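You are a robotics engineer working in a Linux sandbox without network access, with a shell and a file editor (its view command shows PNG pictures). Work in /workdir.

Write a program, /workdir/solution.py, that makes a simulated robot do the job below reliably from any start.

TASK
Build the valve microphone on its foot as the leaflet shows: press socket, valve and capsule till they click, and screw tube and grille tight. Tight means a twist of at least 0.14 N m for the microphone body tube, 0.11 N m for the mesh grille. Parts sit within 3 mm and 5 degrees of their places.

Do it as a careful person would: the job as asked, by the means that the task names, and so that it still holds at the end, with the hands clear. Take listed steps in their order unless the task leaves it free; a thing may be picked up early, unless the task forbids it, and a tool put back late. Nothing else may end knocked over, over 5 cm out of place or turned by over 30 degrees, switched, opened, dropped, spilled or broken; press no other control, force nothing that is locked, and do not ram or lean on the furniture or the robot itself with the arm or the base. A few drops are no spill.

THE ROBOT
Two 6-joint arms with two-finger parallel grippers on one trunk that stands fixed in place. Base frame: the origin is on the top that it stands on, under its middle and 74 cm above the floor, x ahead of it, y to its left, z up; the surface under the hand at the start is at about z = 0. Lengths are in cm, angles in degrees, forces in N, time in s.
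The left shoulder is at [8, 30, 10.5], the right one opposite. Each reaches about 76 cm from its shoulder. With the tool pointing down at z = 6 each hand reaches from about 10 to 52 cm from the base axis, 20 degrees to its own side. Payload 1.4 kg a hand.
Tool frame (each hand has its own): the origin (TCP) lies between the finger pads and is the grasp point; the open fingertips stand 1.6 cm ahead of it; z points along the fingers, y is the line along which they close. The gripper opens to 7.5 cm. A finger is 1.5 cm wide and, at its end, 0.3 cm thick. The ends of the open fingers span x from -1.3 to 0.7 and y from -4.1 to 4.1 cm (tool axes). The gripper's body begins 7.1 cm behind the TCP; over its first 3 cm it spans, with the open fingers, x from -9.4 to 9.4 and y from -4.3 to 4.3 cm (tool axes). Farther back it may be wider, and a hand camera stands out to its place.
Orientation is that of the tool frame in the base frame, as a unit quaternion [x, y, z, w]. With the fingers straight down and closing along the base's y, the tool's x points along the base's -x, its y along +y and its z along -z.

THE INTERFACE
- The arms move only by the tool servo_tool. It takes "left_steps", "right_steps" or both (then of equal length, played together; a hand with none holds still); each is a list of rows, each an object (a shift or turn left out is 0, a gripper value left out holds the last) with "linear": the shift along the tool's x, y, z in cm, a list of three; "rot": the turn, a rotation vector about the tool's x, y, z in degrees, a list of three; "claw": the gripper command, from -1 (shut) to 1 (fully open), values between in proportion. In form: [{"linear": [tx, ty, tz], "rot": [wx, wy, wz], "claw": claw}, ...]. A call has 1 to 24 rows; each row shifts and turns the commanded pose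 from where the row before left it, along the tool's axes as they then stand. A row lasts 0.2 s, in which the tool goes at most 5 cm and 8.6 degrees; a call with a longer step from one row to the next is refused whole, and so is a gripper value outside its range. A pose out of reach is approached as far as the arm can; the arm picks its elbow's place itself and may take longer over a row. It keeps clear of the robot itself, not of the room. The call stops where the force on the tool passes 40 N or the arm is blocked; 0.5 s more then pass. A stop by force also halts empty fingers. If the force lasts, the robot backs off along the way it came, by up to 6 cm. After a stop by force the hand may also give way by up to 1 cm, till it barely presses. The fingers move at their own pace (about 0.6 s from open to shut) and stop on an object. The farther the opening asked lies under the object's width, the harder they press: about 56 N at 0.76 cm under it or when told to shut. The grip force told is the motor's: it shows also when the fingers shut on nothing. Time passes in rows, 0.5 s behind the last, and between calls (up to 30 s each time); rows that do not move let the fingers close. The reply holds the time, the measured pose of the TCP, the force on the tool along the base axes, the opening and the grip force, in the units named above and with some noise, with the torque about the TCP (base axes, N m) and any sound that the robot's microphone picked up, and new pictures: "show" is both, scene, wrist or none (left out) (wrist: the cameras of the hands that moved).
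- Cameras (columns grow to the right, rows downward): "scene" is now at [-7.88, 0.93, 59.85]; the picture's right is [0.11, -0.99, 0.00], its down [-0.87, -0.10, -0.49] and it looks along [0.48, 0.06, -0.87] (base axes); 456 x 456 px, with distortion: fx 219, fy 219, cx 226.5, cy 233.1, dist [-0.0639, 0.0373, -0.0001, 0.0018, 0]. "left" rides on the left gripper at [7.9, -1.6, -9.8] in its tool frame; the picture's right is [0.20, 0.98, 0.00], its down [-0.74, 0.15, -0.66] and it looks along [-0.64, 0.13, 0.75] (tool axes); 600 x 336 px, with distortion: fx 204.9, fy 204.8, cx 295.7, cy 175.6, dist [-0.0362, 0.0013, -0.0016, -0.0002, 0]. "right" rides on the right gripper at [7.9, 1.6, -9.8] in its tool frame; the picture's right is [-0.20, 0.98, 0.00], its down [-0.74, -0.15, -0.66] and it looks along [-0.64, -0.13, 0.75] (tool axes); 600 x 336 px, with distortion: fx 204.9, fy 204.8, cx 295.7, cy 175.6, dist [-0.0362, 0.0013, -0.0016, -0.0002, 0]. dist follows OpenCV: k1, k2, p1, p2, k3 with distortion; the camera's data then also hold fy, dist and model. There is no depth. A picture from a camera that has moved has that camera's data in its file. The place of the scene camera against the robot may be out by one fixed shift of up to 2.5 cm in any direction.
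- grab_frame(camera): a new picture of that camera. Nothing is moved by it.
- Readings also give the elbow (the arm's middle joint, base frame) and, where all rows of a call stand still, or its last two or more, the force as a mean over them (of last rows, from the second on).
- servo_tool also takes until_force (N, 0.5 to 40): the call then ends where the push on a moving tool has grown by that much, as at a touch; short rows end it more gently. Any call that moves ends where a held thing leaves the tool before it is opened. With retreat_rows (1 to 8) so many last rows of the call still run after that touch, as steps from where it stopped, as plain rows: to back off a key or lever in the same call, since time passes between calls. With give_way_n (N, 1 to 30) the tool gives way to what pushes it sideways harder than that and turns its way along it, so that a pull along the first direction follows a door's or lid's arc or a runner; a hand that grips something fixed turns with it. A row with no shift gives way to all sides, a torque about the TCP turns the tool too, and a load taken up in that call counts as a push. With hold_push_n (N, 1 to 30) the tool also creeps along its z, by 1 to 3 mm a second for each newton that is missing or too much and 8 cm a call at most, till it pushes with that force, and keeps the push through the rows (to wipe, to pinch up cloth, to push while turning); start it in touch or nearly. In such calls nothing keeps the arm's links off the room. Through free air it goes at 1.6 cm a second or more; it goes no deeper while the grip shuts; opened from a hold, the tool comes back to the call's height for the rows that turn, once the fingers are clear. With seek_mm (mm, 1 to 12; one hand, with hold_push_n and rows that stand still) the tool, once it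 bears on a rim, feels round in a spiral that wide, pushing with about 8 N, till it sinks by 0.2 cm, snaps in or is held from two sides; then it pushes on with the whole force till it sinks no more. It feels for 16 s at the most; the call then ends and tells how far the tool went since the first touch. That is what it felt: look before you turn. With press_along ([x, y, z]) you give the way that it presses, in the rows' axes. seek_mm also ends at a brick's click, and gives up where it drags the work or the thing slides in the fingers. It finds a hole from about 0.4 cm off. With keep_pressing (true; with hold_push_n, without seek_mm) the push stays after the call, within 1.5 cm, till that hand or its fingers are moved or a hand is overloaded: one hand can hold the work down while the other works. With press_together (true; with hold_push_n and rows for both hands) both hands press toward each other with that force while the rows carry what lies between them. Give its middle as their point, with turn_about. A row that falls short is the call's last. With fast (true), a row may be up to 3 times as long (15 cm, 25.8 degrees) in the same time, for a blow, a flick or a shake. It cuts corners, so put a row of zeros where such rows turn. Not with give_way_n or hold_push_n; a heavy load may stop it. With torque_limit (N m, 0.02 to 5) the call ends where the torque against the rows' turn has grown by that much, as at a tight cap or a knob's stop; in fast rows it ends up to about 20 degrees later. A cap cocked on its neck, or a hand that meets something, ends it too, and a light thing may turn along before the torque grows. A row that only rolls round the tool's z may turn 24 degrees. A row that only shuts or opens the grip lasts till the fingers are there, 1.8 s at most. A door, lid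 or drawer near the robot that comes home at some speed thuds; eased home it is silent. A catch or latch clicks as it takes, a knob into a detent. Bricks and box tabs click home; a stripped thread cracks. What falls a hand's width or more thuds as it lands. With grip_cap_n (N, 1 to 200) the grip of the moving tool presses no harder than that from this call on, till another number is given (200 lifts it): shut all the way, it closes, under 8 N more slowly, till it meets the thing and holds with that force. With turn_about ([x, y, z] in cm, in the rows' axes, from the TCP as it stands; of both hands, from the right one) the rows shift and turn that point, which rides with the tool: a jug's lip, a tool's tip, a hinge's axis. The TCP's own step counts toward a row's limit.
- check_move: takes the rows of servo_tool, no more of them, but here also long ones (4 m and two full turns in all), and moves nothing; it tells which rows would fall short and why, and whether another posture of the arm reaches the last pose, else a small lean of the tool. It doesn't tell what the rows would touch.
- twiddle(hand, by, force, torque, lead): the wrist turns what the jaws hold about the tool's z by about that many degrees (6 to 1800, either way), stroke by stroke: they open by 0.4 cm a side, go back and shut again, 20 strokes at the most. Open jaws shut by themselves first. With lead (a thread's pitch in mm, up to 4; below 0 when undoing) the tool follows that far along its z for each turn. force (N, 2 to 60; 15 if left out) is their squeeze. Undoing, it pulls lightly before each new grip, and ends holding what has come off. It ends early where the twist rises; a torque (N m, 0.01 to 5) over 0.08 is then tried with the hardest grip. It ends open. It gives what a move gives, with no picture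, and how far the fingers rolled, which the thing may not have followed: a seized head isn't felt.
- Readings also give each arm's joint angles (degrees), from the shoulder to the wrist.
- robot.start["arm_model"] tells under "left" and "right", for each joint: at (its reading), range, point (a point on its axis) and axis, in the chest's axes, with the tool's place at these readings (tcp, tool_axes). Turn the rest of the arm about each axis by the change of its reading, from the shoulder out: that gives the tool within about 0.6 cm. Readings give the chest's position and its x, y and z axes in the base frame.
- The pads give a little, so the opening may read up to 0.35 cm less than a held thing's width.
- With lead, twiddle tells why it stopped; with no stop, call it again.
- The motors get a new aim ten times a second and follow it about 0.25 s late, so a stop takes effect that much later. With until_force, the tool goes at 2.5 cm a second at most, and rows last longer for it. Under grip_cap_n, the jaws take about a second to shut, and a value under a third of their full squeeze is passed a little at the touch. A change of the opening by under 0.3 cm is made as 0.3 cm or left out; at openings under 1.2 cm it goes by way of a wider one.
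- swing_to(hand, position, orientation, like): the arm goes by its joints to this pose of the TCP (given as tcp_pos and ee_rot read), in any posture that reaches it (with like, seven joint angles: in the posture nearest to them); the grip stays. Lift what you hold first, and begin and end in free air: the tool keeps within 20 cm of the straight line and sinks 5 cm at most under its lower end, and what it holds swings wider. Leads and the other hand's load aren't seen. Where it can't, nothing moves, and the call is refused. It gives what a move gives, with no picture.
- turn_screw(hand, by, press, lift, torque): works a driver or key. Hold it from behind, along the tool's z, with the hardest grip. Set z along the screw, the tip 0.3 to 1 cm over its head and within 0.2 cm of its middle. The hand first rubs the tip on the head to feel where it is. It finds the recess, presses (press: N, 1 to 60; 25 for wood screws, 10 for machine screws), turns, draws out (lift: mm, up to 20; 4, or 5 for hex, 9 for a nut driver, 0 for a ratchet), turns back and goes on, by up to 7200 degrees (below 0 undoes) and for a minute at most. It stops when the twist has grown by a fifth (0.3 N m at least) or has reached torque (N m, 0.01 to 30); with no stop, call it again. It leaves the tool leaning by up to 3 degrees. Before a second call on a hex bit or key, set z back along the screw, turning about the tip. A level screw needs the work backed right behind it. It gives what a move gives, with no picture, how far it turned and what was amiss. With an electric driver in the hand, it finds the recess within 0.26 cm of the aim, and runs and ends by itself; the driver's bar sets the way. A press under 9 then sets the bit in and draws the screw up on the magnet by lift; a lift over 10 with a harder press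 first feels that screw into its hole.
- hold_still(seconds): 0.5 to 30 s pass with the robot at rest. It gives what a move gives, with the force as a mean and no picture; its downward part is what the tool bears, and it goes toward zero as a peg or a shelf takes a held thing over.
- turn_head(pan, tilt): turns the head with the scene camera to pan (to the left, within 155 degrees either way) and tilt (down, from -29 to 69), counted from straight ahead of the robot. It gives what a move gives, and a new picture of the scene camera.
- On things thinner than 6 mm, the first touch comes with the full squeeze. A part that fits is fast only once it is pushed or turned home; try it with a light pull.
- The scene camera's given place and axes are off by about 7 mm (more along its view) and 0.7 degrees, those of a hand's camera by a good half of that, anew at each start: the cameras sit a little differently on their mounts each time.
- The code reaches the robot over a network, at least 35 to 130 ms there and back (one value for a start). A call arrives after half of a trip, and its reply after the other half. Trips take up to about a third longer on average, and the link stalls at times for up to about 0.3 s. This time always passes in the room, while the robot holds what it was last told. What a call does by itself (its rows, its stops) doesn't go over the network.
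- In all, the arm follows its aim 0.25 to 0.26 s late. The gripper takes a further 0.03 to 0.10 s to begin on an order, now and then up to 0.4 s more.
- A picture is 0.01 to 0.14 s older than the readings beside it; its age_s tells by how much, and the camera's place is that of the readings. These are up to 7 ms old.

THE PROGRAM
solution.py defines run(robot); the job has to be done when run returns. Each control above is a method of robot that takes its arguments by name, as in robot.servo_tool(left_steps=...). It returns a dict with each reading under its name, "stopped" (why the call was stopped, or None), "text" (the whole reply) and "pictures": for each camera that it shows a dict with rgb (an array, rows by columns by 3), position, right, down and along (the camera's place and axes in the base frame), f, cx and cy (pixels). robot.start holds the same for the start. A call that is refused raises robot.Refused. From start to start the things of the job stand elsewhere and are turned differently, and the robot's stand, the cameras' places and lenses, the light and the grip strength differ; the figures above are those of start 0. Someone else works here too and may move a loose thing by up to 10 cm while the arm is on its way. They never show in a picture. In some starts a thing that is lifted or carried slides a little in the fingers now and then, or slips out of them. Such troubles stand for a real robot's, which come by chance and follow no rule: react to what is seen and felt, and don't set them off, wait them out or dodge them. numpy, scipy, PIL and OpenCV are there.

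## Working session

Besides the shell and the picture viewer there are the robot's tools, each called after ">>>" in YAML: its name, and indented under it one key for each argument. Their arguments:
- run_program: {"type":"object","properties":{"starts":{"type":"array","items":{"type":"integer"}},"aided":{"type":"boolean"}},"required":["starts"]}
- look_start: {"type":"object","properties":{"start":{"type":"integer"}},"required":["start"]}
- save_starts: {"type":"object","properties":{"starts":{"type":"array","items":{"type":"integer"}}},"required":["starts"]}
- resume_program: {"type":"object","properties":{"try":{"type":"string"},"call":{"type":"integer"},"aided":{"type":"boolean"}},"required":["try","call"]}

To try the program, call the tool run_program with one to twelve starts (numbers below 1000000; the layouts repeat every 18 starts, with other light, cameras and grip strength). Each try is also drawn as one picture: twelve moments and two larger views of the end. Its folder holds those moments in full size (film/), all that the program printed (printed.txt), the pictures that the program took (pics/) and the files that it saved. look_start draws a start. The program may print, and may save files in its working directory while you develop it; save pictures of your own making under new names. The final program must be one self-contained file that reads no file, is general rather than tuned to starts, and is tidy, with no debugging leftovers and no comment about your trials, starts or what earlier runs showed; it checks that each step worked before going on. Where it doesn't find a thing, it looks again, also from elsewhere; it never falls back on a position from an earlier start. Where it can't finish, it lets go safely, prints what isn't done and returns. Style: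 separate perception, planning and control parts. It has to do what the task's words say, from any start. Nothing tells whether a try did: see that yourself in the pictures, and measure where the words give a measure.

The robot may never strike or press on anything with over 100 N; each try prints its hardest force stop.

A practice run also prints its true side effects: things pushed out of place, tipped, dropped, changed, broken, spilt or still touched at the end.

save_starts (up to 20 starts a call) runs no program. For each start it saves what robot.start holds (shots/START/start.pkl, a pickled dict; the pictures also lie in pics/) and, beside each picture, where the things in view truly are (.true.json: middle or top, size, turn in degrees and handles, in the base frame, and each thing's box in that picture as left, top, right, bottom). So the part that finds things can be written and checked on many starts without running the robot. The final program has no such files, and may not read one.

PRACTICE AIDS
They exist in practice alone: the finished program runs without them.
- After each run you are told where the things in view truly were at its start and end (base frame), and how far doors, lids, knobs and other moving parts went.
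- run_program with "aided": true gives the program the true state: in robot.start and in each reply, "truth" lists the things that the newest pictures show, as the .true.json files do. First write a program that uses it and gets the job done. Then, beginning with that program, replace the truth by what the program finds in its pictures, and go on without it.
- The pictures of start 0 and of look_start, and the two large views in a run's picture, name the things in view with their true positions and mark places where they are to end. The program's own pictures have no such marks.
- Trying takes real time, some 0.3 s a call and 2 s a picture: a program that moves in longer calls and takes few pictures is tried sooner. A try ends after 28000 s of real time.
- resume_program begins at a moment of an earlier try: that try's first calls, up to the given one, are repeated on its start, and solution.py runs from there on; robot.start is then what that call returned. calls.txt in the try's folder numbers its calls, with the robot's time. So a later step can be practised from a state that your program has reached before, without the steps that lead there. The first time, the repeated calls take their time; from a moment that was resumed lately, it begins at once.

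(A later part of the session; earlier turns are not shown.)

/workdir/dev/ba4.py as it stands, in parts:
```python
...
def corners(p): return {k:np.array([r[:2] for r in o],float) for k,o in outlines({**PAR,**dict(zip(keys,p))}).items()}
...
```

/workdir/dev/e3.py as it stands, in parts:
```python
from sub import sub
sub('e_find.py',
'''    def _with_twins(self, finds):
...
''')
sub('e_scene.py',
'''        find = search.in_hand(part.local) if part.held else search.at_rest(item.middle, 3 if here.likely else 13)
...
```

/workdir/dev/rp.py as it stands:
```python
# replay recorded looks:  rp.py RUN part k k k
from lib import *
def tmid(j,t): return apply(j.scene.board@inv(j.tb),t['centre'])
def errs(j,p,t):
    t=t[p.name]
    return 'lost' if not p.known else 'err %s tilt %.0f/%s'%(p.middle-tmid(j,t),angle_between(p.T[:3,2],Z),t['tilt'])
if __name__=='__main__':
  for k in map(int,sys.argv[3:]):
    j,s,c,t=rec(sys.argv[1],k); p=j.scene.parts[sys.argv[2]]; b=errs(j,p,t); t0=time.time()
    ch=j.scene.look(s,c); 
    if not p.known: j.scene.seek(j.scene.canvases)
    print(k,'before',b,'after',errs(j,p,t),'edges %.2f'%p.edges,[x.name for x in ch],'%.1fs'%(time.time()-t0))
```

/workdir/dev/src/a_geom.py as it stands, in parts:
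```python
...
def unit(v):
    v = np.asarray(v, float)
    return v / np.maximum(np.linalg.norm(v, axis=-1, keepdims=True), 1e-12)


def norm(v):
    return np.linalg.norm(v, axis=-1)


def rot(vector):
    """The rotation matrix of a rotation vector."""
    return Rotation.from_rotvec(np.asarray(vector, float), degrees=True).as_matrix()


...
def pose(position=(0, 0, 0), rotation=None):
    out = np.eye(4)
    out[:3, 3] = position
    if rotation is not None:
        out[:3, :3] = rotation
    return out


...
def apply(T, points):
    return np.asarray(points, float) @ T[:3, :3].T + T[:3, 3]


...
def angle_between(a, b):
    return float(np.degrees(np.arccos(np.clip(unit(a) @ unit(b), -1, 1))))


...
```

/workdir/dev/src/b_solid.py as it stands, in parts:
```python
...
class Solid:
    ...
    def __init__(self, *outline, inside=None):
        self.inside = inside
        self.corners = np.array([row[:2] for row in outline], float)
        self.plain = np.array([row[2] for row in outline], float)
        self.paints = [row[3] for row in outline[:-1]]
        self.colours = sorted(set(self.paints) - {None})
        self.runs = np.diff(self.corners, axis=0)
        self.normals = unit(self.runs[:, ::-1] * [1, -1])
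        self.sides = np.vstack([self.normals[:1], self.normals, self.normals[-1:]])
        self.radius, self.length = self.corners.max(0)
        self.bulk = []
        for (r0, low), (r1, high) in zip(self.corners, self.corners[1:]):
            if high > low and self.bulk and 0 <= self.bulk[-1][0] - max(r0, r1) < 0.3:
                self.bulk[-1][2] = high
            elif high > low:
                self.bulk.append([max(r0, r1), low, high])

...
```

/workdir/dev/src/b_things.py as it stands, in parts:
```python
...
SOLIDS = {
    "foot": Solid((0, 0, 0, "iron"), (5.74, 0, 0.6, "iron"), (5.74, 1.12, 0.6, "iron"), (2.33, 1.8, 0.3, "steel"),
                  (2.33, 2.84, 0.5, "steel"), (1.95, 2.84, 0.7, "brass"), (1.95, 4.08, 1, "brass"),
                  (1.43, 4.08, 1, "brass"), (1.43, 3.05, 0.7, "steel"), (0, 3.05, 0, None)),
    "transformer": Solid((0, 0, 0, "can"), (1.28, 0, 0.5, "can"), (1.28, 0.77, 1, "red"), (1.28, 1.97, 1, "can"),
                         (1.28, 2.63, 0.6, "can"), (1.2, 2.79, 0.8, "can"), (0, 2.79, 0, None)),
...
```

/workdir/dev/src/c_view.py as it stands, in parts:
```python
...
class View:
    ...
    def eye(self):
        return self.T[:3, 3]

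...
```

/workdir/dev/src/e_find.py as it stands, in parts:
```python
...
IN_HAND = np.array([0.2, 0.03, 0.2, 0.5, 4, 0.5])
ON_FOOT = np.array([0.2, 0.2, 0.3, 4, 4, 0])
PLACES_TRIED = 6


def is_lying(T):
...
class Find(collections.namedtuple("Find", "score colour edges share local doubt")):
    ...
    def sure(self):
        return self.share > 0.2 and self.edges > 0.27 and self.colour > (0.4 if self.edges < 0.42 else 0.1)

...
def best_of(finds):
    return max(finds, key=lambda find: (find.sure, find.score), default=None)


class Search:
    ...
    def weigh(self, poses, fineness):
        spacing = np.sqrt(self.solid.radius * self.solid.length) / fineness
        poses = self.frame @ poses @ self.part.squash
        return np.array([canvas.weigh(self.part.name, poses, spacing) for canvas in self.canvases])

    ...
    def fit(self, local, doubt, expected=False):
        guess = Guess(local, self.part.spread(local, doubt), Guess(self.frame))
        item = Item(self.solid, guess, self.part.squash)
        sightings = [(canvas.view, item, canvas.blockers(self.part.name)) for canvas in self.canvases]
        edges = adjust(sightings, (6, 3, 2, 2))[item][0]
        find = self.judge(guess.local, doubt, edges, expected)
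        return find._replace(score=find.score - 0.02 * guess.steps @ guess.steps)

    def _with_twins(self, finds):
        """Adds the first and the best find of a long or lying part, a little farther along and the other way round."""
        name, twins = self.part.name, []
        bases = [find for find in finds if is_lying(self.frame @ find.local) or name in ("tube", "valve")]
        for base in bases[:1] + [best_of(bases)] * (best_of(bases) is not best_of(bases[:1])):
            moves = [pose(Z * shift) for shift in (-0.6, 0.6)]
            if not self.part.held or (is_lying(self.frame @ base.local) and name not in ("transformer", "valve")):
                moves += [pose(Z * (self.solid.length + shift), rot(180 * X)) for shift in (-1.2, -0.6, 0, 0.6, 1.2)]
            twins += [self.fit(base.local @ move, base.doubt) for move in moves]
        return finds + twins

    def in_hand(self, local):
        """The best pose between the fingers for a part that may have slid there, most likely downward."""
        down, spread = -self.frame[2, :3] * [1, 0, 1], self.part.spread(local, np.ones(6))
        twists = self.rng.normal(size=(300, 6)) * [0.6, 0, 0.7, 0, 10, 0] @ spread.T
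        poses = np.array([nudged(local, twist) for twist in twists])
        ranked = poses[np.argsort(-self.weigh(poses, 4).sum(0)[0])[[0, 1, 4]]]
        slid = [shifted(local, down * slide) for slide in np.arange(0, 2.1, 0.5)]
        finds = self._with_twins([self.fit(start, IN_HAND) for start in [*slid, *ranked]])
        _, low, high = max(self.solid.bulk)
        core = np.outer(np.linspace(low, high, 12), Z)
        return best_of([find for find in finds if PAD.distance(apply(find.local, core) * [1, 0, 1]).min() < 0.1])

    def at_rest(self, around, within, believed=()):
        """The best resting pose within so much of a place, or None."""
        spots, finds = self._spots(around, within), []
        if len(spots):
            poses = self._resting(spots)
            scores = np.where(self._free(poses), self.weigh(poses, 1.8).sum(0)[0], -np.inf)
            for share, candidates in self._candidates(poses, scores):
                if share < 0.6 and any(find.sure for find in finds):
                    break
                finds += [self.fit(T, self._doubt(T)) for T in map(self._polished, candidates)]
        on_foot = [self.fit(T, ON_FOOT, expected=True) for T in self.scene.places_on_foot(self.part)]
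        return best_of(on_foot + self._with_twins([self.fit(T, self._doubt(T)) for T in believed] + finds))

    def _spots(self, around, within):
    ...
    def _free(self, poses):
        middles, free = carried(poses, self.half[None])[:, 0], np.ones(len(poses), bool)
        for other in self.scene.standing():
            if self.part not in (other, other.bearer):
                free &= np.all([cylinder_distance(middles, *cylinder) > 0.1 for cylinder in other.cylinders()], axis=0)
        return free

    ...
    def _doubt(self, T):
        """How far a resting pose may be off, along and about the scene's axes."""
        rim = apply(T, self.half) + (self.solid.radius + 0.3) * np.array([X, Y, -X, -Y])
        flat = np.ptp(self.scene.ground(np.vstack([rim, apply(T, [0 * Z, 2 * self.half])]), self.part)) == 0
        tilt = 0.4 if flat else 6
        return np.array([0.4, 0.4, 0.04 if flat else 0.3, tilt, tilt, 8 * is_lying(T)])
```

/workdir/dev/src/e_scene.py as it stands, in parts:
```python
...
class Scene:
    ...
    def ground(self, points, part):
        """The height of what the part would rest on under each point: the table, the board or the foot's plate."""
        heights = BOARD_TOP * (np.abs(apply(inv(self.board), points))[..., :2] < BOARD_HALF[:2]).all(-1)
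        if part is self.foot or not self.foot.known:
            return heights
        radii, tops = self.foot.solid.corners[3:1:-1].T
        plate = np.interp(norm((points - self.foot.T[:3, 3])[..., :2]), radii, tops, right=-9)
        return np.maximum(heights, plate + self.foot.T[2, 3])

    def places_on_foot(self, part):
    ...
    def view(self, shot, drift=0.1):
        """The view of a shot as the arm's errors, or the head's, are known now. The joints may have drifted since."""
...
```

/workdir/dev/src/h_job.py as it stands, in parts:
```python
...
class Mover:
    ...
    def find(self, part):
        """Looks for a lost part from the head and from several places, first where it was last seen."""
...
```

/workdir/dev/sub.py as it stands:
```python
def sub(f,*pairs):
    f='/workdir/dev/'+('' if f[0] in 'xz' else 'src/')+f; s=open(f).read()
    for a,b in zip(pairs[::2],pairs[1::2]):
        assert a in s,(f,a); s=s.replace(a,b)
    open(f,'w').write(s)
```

View /tmp/a.png

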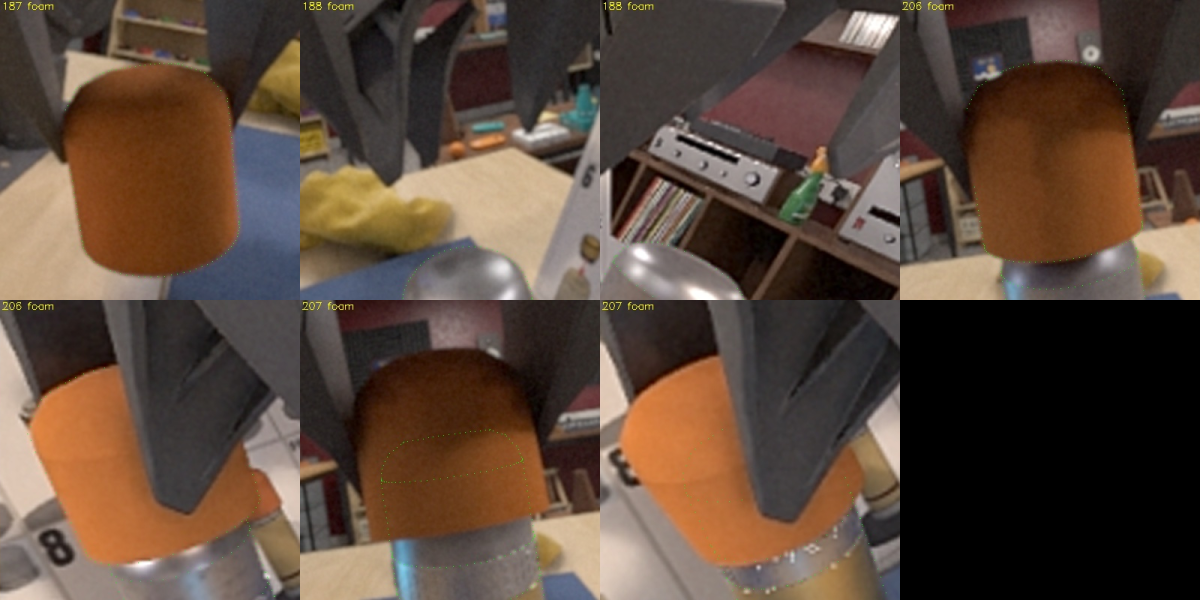

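```bash
cd /workdir/dev && cat src/a_geom.py src/c_view3.py; sed -n '/^def adjust/,$p' src/c_view.py
```

```text
# ======================================================================================================
# Geometry: poses are 4 x 4 matrices, lengths are in cm and angles in degrees
# ======================================================================================================

X, Y, Z = np.eye(3)
DOWN = np.diag([-1.0, 1.0, -1.0])


def unit(v):
    v = np.asarray(v, float)
    return v / np.maximum(np.linalg.norm(v, axis=-1, keepdims=True), 1e-12)


def norm(v):
    return np.linalg.norm(v, axis=-1)


def rot(vector):
    """The rotation matrix of a rotation vector."""
    return Rotation.from_rotvec(np.asarray(vector, float), degrees=True).as_matrix()


def rotvec(matrix):
    return Rotation.from_matrix(matrix).as_rotvec(degrees=True)


def nearest_rotation(matrix):
    u, _, vt = np.linalg.svd(matrix)
    return u @ vt


def pose(position=(0, 0, 0), rotation=None):
    out = np.eye(4)
    out[:3, 3] = position
    if rotation is not None:
        out[:3, :3] = rotation
    return out


def inv(T):
    return pose(-T[:3, :3].T @ T[:3, 3], T[:3, :3].T)


def apply(T, points):
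    return np.asarray(points, float) @ T[:3, :3].T + T[:3, 3]


def carried(poses, points):
    """The points as each of the poses carries them."""
    return points @ poses[:, :3, :3].transpose(0, 2, 1) + poses[:, None, :3, 3]


def shifted(T, shift):
    return pose(T[:3, 3] + shift, T[:3, :3])


def nudged(T, twist):
    """T shifted by twist[:3] and turned about its own origin by twist[3:], both along the outer axes."""
    return pose(T[:3, 3] + twist[:3], rot(twist[3:]) @ T[:3, :3])


def difference(T, reference):
    """The twist that nudges the reference into T."""
    return np.r_[T[:3, 3] - reference[:3, 3], rotvec(T[:3, :3] @ reference[:3, :3].T)]


def turned_about(T, point, vector):
    R = rot(vector)
    return pose(point + R @ (T[:3, 3] - point), R @ T[:3, :3])


def angle_between(a, b):
    return float(np.degrees(np.arccos(np.clip(unit(a) @ unit(b), -1, 1))))


def turn_between(a, b):
    """The smallest rotation vector that takes direction a to direction b."""
    axis = np.cross(a, b)
    if norm(axis) < 1e-9:
        axis = np.cross(a, X if abs(a[0]) < 0.9 else Y)
    return unit(axis) * angle_between(a, b)


def along(position, axis):
    """A pose whose z is the given axis."""
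    return pose(position, rot(turn_between(Z, unit(axis))))


def spun_to(T, side):
    """T turned about its own z till its y lies toward the side."""
    x = unit(np.cross(side, T[:3, 2]))
    return pose(T[:3, 3], np.column_stack([x, np.cross(T[:3, 2], x), T[:3, 2]]))


def heading(angle):
    return np.array([np.cos(np.radians(angle)), np.sin(np.radians(angle)), 0.0])


def bearing(v):
    return float(np.degrees(np.arctan2(v[1], v[0])))


def cross_matrix(a):
    return np.array([[0, -a[2], a[1]], [a[2], 0, -a[0]], [-a[1], a[0], 0.0]])


def cylinder_distance(points, base, axis, radius, length):
    """Signed distance from a solid cylinder."""
    offset = points - base
    height = offset @ axis
    radial = np.sqrt(np.maximum((offset * offset).sum(-1) - height * height, 0)) - radius
    axial = np.abs(height - length / 2) - length / 2
    return np.hypot(np.maximum(radial, 0), np.maximum(axial, 0)) + np.minimum(np.maximum(radial, axial), 0)


def box_distance(points, T, half):
    outside = np.abs((points - T[:3, 3]) @ T[:3, :3]) - half
    return norm(np.maximum(outside, 0)) + np.minimum(outside.max(-1), 0)

# ======================================================================================================
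# Perception: which way round the valve is
# ======================================================================================================

VALVE_MIDDLE = 2.65
VALVE_REVERSED = pose(2 * VALVE_MIDDLE * Z, rot(180 * X))

# What speaks for the mirrored dome and against the dull base: in any view, and the more the end faces the camera.
# The columns are the end's warmth, its light and its dark shades, and the grain of each tone along and across the axis.
DOME_SIGNS = np.array([[1.1, 3.7, 2.2, 2.5, 1.7, 5.5, 2.5, 2.3, -1.1],
                       [-16.4, 6.6, 4.9, 0.4, 0.2, -0.3, 0.5, 0.2, -0.0]])


def end_looks(view, T):
    """The looks of the valve's two ends against those of its body, and how far the top end faces the camera."""
    axis, middle = T[:3, 2], apply(T, Z * VALVE_MIDDLE)
    side, grid = unit(np.cross(axis, middle - view.eye)), np.mgrid[-0.7:0.71:0.14, -0.7:0.71:0.14][..., None]
    disc, patches, looks = np.hypot(*grid[..., 0]) < 0.72, [], []
    for centre in middle + np.outer([0, 2, -2], axis):
        patches.append(tones_of(view.colours(view.project(
            centre + grid[0] * np.cross(side, unit(centre - view.eye)) + grid[1] * side))))
    for patch in patches[1:]:
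        warm, _, light = patch[:, disc] - np.median(patches[0][:, disc], axis=1)[:, None]
        grain = np.sqrt(np.square(np.gradient(patch, axis=(1, 2)))[..., disc].mean(-1))
        looks.append(np.r_[warm.mean(), np.percentile(light, [85, 10]), np.log(grain + [0.004, 0.002, 0.005]).ravel()])
    return looks[0], looks[1], axis @ unit(view.eye - middle)


def dome_odds(canvas, T):
    """By one near and free view, the log odds that the valve is the way round that the pose says."""
    view, core = canvas.view, apply(T, np.outer([0.2, 1.3, 2.6, 4, 5], Z))
    if (norm(core[2] - view.eye) > 36 or not view.shows(core, 6).all()
            or any(blocker.hides(core, view.eye).any() for blocker in canvas.blockers("valve"))):
        return 0
    top, bottom, facing = end_looks(view, T)
    odds = DOME_SIGNS[0] @ (top - bottom) + facing * DOME_SIGNS[1] @ (top + bottom)
    return np.clip(odds / 2, -3, 3) * (abs(facing) < 0.93)
def adjust(sightings, reaches):
    """Moves the guessed poses of views and items till the items' edges lie on steps of colour.

    A sighting is a view, an item and the things that may hide it. Returns each item's support: the mean suit of its
    edges, and how much edge there was to judge by.
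    """
    guesses = list({id(g): g for view, item, _ in sightings for g in view.guess.chain() + item.guess.chain()}.values())
    ends = np.cumsum([0] + [len(g.steps) for g in guesses])
    slots = {id(g): slice(a, b) for g, a, b in zip(guesses, ends, ends[1:])}
    support = {item: np.zeros(2) for _, item, _ in sightings}
    for reach in reaches:
        searches = [s for s in (search_edges(*sighting, reach) for sighting in sightings) if s]
        jacobians = []
        for search in searches:
            J = np.zeros((len(search.points), ends[-1]))
            for sign, end in ((1, search.item.guess), (-1, search.view.guess)):
                for guess in end.chain():
                    J[:, slots[id(guess)]] += sign * search.jacobian(guess)
            jacobians.append(J)
        steps, change = np.concatenate([g.steps for g in guesses]), np.zeros(ends[-1])
        for blur in np.geomspace(reach / 2.2, max(reach / 5, 0.6), 5):
            stiffness, pull = np.eye(ends[-1]), -steps
            for search, J in zip(searches, jacobians):
                target, suit = search.matches(J @ change, blur)
                weighted = J.T * (search.weights * suit / (suit + 0.25) / (1 + 1.6 * blur * blur))
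                stiffness, pull = stiffness + weighted @ J, pull + weighted @ target
            change = np.linalg.solve(stiffness, pull)
        doubt = np.linalg.inv(stiffness)
        for guess in guesses:
            slot = slots[id(guess)]
            guess.move_to((steps + change)[slot])
            guess.doubt = doubt[slot, slot]
    for search, J in zip(searches, jacobians):
        support[search.item] += [search.weights @ search.matches(J @ change, 0.7)[1], search.weights.sum()]
    return {item: (total / max(amount, 1), amount) for item, (total, amount) in support.items()}


class Felt:
    """The outline of the kit board's blue top."""

    step = staticmethod(felt_step)

    def __init__(self, guess):
        self.guess = guess
        corners = np.array([[-1, -1, 0], [1, -1, 0], [1, 1, 0], [-1, 1, 0], [-1, -1, 0]]) * FELT_HALF + Z * BOARD_TOP
        sides = [(a, b, int(norm(b - a) / 0.4)) for a, b in zip(corners, corners[1:])]
        self.points = np.vstack([a + (b - a) * (np.arange(n)[:, None] + 0.5) / n for a, b, n in sides])
        self.tangents = np.vstack([np.tile(unit(b - a), (n, 1)) for a, b, n in sides])

    def edges(self, view):
        points, tangents = apply(self.guess.T, self.points), self.tangents @ self.guess.T[:3, :3].T
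        lengths = norm(view.project(points + 0.4 * tangents) - view.project(points))
        return points, tangents, np.minimum(lengths / 3, 1.5)


class Fingers:
    """A gripper as its own camera sees it."""

    step = staticmethod(any_step)

    def __init__(self, guess, width, margin=0.12):
        self.guess, self.width, self.margin = guess, width, margin
        shift = [0, width / 2, 0]
        self.hulls = [Convex((FINGER_POINTS[chosen] + shift) * [1, side, 1]) for side in (1, -1)
                      for chosen in (FINGER_POINTS[:, 2] >= -1.2, FINGER_POINTS[:, 2] <= -1.2)]
        self.hulls.append(box([-9.4, -6.5, -10], [1.0, 6.5, -6.4]))

    def edges(self, view):
        points, tangents = [], []
        for side in (1, -1):
            wire = (FINGER_OUTLINE + [0, self.width / 2, 0]) * [1, side, 1]
            for a, b in zip(wire, wire[1:]):
                count = max(int(norm(b - a) / 0.2), 2)
                points += [a + (b - a) * (k + 0.5) / count for k in range(count)]
                tangents += [unit(b - a)] * count
        T = self.guess.T
        return apply(T, points), np.array(tangents) @ T[:3, :3].T, np.ones(len(points))

    def hides(self, points, eye):
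        back = inv(self.guess.T)
        return np.any([hull.hides(apply(back, points), apply(back, eye), self.margin) for hull in self.hulls], axis=0)
```

```bash
cd /workdir/dev && export OMP_NUM_THREADS=1 && cat > e5.py <<'E'
from sub import sub
sub('e_find.py',
'''ON_FOOT = np.array([0.2, 0.2, 0.3, 4, 4, 0])
''','''ON_FOOT = np.array([0.2, 0.2, 0.3, 4, 4, 0])
PROPPED = np.array([0.5, 0.5, 0.5, 10, 10, 10])
CLEAR_EDGES = 0.42
''',
'''(0.4 if self.edges < 0.42 else 0.1)''','''(0.4 if self.edges < CLEAR_EDGES else 0.1)''',
'''for slide in np.arange(0, 2.1, 0.5)]''','''for slide in (0, 0.5, 1, 1.5, 2, -0.6, -1.2)]''',
'''        return best_of(on_foot + self._with_twins([self.fit(T, self._doubt(T)) for T in believed] + finds))
''','''        best = best_of(on_foot + self._with_twins([self.fit(T, self._doubt(T)) for T in believed] + finds))
        if best and best.edges < CLEAR_EDGES and best.colour > 0 and not self.solid.inside:
            propped = [self.fit(T, PROPPED) for T in self._propped(apply(best.local, self.half))]
            return best_of([best] + [find._replace(score=find.score - 1) for find in propped if find.edges > CLEAR_EDGES])
        return best

    def _propped(self, middle):
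        """The best few of many poses at any slant near a place, for a part that leans on something."""
        poses, turns = np.tile(np.eye(4), (1200, 1, 1)), Rotation.random(1200, self.rng).as_matrix()
        middles = middle + np.outer(self.rng.uniform(-1.5, 4, 1200), unit(self.canvases[-1].view.eye - middle))
        for spread in (0.4, 0.15, 0.06):
            shifts, tilts = self.rng.normal(size=(2, 1200, 3)) * spread
            middles, turns = middles + shifts * self.extent, rot(tilts * 60) @ turns
            poses[:, :3, :3], poses[:, :3, 3] = turns, middles - turns @ self.half
            ranked = np.argsort(-np.where(self._free(poses), self.weigh(poses, 2).sum(0)[0], -np.inf))
            middles, turns = middles[ranked[:60].repeat(20)], turns[ranked[:60].repeat(20)]
        chosen = []
        for T in poses[ranked[:400]]:
            if len(chosen) < 8 and all(angle_between(T[:3, 2], other[:3, 2]) > 25 for other in chosen):
                chosen.append(T)
        return chosen + [T @ self.solid.reversed for T in chosen]
''',
'''                moves += [pose(Z * (self.solid.length + shift), rot(180 * X)) for shift in (-1.2, -0.6, 0, 0.6, 1.2)]''',
'''                moves += [pose(Z * shift) @ self.solid.reversed for shift in (-1.2, -0.6, 0, 0.6, 1.2)]''')
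sub('b_solid.py',
'''        self.bulk = []
''','''        self.reversed = pose(Z * (self.corners[0, 1] * bool(inside) + self.length), rot(180 * X))
        self.bulk = []
''')
sub('e_scene.py',
'''        """The height of what the part would rest on under each point: the table, the board or the foot's plate."""''',
'''        """The height of what the part would rest on under each point: the table, the board or the foot."""''',
'''        radii, tops = self.foot.solid.corners[3:1:-1].T
        plate = np.interp(norm((points - self.foot.T[:3, 3])[..., :2]), radii, tops, right=-9)
        return np.maximum(heights, plate + self.foot.T[2, 3])
''','''        radii, tops = self.foot.solid.corners[:1:-1].T
        top = np.interp(norm((points - self.foot.T[:3, 3])[..., :2]), radii, tops, right=-9)
        return np.maximum(heights, top + self.foot.T[2, 3])
''')
E
python e5.py; sed -i 's/self.corners\[0, 1\] \* bool(inside) + self.length/self.length/; s/pose(Z \* (self.length), rot/pose(Z * self.length, rot/' src/b_solid.py; python - <<'E'
from rp import *
print(SOLIDS['foot'].corners[:1:-1].T)
E
python rp.py 035_start106 transformer 5 6 7 8 9 10 11 12 14 15 16 28 29 33 34; grep "look.*soc.*err" ../runs/035_start106/steps.txt | sed -n '6,30p' | cut -c1-170
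```

```text
[[0.   1.43 1.43 1.95 1.95 2.33 2.33 5.74]
 [3.05 3.05 4.08 4.08 2.84 2.84 1.8  1.12]]
5 before lost after err [-1.15 -1.47 -1.  ] tilt 6/0 edges 0.00 [] 1.1s
6 before err [-1.15 -1.47 -1.  ] tilt 6/0 after err [0.01 0.06 0.07] tilt 1/0 edges 0.63 ['transformer'] 0.7s
7 before err [ 0.78 -0.94 -1.57] tilt 11/0 after err [0.04 0.   0.02] tilt 1/0 edges 0.60 ['transformer'] 1.0s
8 before err [ 2.24 -0.05 -2.27] tilt 8/0 after err [ 0.63  0.3  -0.07] tilt 145/0 edges 0.63 ['transformer'] 0.9s
9 before err [ 1.01  0.89 -1.57] tilt 12/0 after err [-0.66 -1.01 -1.15] tilt 3/0 edges 0.00 ['transformer'] 0.7s
10 before lost after lost edges 0.41 [] 0.3s
11 before lost after err [-1.12 -1.41 -0.95] tilt 7/0 edges 0.00 [] 0.3s
12 before lost after err [-0.88 -1.64 -1.09] tilt 6/0 edges 0.00 [] 0.4s
14 before lost after lost edges 0.41 [] 0.3s
15 before lost after err [ 1.47  0.9  -2.34] tilt 8/0 edges 0.00 [] 0.5s
16 before lost after lost edges 0.41 [] 0.3s
28 before lost after err [ 1.34  1.16 -2.25] tilt 5/0 edges 0.00 [] 0.6s
29 before err [ 1.32  1.14 -2.2 ] tilt 5/0 after err [ 0.08  0.01 -0.05] tilt 1/0 edges 0.64 ['transformer'] 0.9s
33 before err [ 2.48  2.56 -0.59] tilt 11/72 after err [ 0.11  0.08 -0.06] tilt 109/72 edges 0.67 ['transformer'] 0.8s
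34 before lost after err [ 0.41  0.21 -0.35] tilt 2/72 edges 0.00 [] 0.4s
 173  526.2   look 35 l foo .89/.45|soc 1.00/.54|cap .71/.70 soc err [ 0.04  0.03 -0.01] tilt 0/0 1s
 175  528.9   look 36 l foo .85/.47|soc 1.00/.54 soc err [ 0.04  0.03 -0.01] tilt 0/0 0s
 177  531.6   look 37 l foo .83/.47|soc .99/.57 soc err [ 0.04  0.03 -0.01] tilt 0/0 0s
 181  536.0   look 38 l foo .82/.46|soc .98/.61 soc err [ 0.03  0.03 -0.01] tilt 0/0 0s
 184  540.5   look 39 l foo .87/.48|soc* .95/.61|val .74/.45 soc err [ 0.03  0.08 -0.03] tilt 1/0 0s
 195  569.6   look 40 l foo .91/.59|cap .91/.65|val -.70/.00 soc  1s CHANGED valve [-2.58  4.58  0.04] err [ 0.04  0.03 -0.1 ] tilt 90/90
 197  576.8   look 41 l foo .87/.59|val .68/.36 soc  0s CHANGED valve [ 0.24  0.14 -0.  ] err [ 0.28  0.17 -0.1 ] tilt 90/90
 224  675.1   look 51 l soc .70/.43 soc err [ 0.13 -0.2  -0.24] tilt 178/47 0s
 229  693.6   look 52 r foo .81/.41|soc .33/.34 soc err [-0.15  0.11  0.34] tilt 84/47 1s CHANGED socket [-0.28  0.31  0.58] err [-0.15  0.11  0.34] tilt 84/47
 235  717.6   look 53 l foo .86/.62|soc .75/.31|cap .86/.66|val .96/.39 soc err [0.21 0.1  0.1 ] tilt 107/47 1s CHANGED socket [ 0.37 -0.01 -0.24] err [0.21 0.1  0.1 ] ti
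 238  728.8   look 54 l soc 1.00/.38 soc err [ 0.3  -0.08 -0.32] tilt 108/47 0s
 244  751.3   look 55 r soc 1.00/.35 soc err [ 0.33 -0.1  -0.32] tilt 108/47 0s
 249  771.7   look 56 l soc 1.00/.41 soc err [ 0.69 -0.26 -0.76] tilt 117/47 1s
 252  782.2   look 57 l soc .64/.33|val .76/.37 soc err [ 0.53  0.23 -1.32] tilt 122/47 1s
 255  795.0   look 58 l foo .89/.57|tub .95/.64|gri .78/.59|soc .49/.32 soc err [ 0.17  0.26 -0.21] tilt 168/47 1s CHANGED socket [-0.36  0.03  1.11] err [ 0.17  0.26 -0.
 258  806.0   look 59 l foo .93/.63|soc .86/.52 soc err [ 0.25  0.11 -0.5 ] tilt 167/47 0s
 262  820.1   look 60 l soc .96/.52 soc err [ 0.26 -0.01 -0.67] tilt 166/47 0s
 266  832.8   look 61 l foo .83/.58|tub .52/.56|soc .80/.49 soc err [ 0.37 -0.   -0.62] tilt 155/47 1s
 270  848.5   look 62 l soc .70/.34 soc err [ 0.34  0.18 -0.69] tilt 178/47 1s
 273  860.3   look 63 l foo .87/.57|tub .90/.62|foa .94/.80|gri .88/.57|soc .94/.46 soc err [ 0.29  0.09 -0.57] tilt 177/47 1s
 276  872.2   look 64 l soc .70/.39 soc err [ 0.65 -0.1   0.47] tilt 91/47 1s CHANGED socket [ 0.36 -0.18  1.04] err [ 0.65 -0.1   0.47] tilt 91/47
 278  879.1   look 65 l soc .81/.23|val .96/.50 soc err [ 0.27 -0.   -0.47] tilt 167/47 1s CHANGED socket [-0.38  0.09 -0.94] err [ 0.27 -0.   -0.47] tilt 167/47
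 280  886.4   look 66 l soc .87/.34 soc err [ 0.28 -0.   -0.5 ] tilt 166/47 1s
 282  892.5   look 67 l soc .97/.52 soc err [ 0.32 -0.02 -0.66] tilt 156/47 1s
 284  900.1   look 68 l soc .78/.41|val .67/.49 soc err [ 0.13  0.28 -0.63] tilt 154/47 1s
```

```bash
cd /workdir && ls dev dev/src 2>/dev/null && cat dev/build.sh && wc -l dev/src/*
```

```text
dev:
b1.py
ba.py
ba2.py
ba3.py
ba4.py
bl.py
bl2.py
build.sh
c1.py
c2.py
c3.py
c4.py
c5.py
c6.py
cache
ck1.py
ck2.py
dm.py
dr.py
e1.py
e2.py
e3.py
e4.py
e5.py
ex1.py
ex2.py
ex3.py
ex4.py
ex5.py
ex_base.py
fake.py
fin.py
fing.npy
fing.py
ins.py
k1.py
k2.py
k3.py
k4.py
k5.py
k6.py
k7.py
kin.pkl
kin.py
lagv.py
lg.py
lib.py
mk.py
mont.py
mv.py
old
p1.py
p2.py
p3.py
paint.pkl
par.json
plot.py
rp.py
rp2.py
seed.py
sl.py
src
sub.py
sv.py
t.py
t1.py
t10.py
t11.py
t12.py
t2.py
t3.py
t4.py
t5.py
t6.py
t7.py
t78.py
t8.py
t9.py
tl.py
tr.py
v1.py
v2.py
vd
vd1.py
vd2.py
vd3.py
vd4.py
vis0.py
x_1.py
x_2.py
x_3.py
x_check.py
x_drop.py
x_full.py
x_survey.py
x_valve.py
zdev.py
zoom.py

dev/src:
a0_head.py
a_geom.py
b_solid.py
b_things.py
b_things2.py
c_view.py
c_view2.py
c_view3.py
d_arm.py
e_find.py
e_scene.py
f_plan.py
f_plan2.py
g_hand.py
h_job.py
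#!/bin/bash
# build.sh [extra dev files]
cd /workdir; python - "$@" <<'P'
import sys,glob
parts=[open(f).read().strip('\n') for f in sorted(glob.glob('dev/src/*.py'))+sys.argv[1:]]
open('solution.py','w').write('\n\n\n'.join(parts)+'\n'); compile(open('solution.py').read(),'s','exec')
P
    13 dev/src/a0_head.py
   119 dev/src/a_geom.py
   149 dev/src/b_solid.py
    53 dev/src/b_things.py
    18 dev/src/b_things2.py
   261 dev/src/c_view.py
   124 dev/src/c_view2.py
    37 dev/src/c_view3.py
   114 dev/src/d_arm.py
   205 dev/src/e_find.py
   325 dev/src/e_scene.py
   178 dev/src/f_plan.py
   240 dev/src/f_plan2.py
   235 dev/src/g_hand.py
   465 dev/src/h_job.py
  2536 total
```

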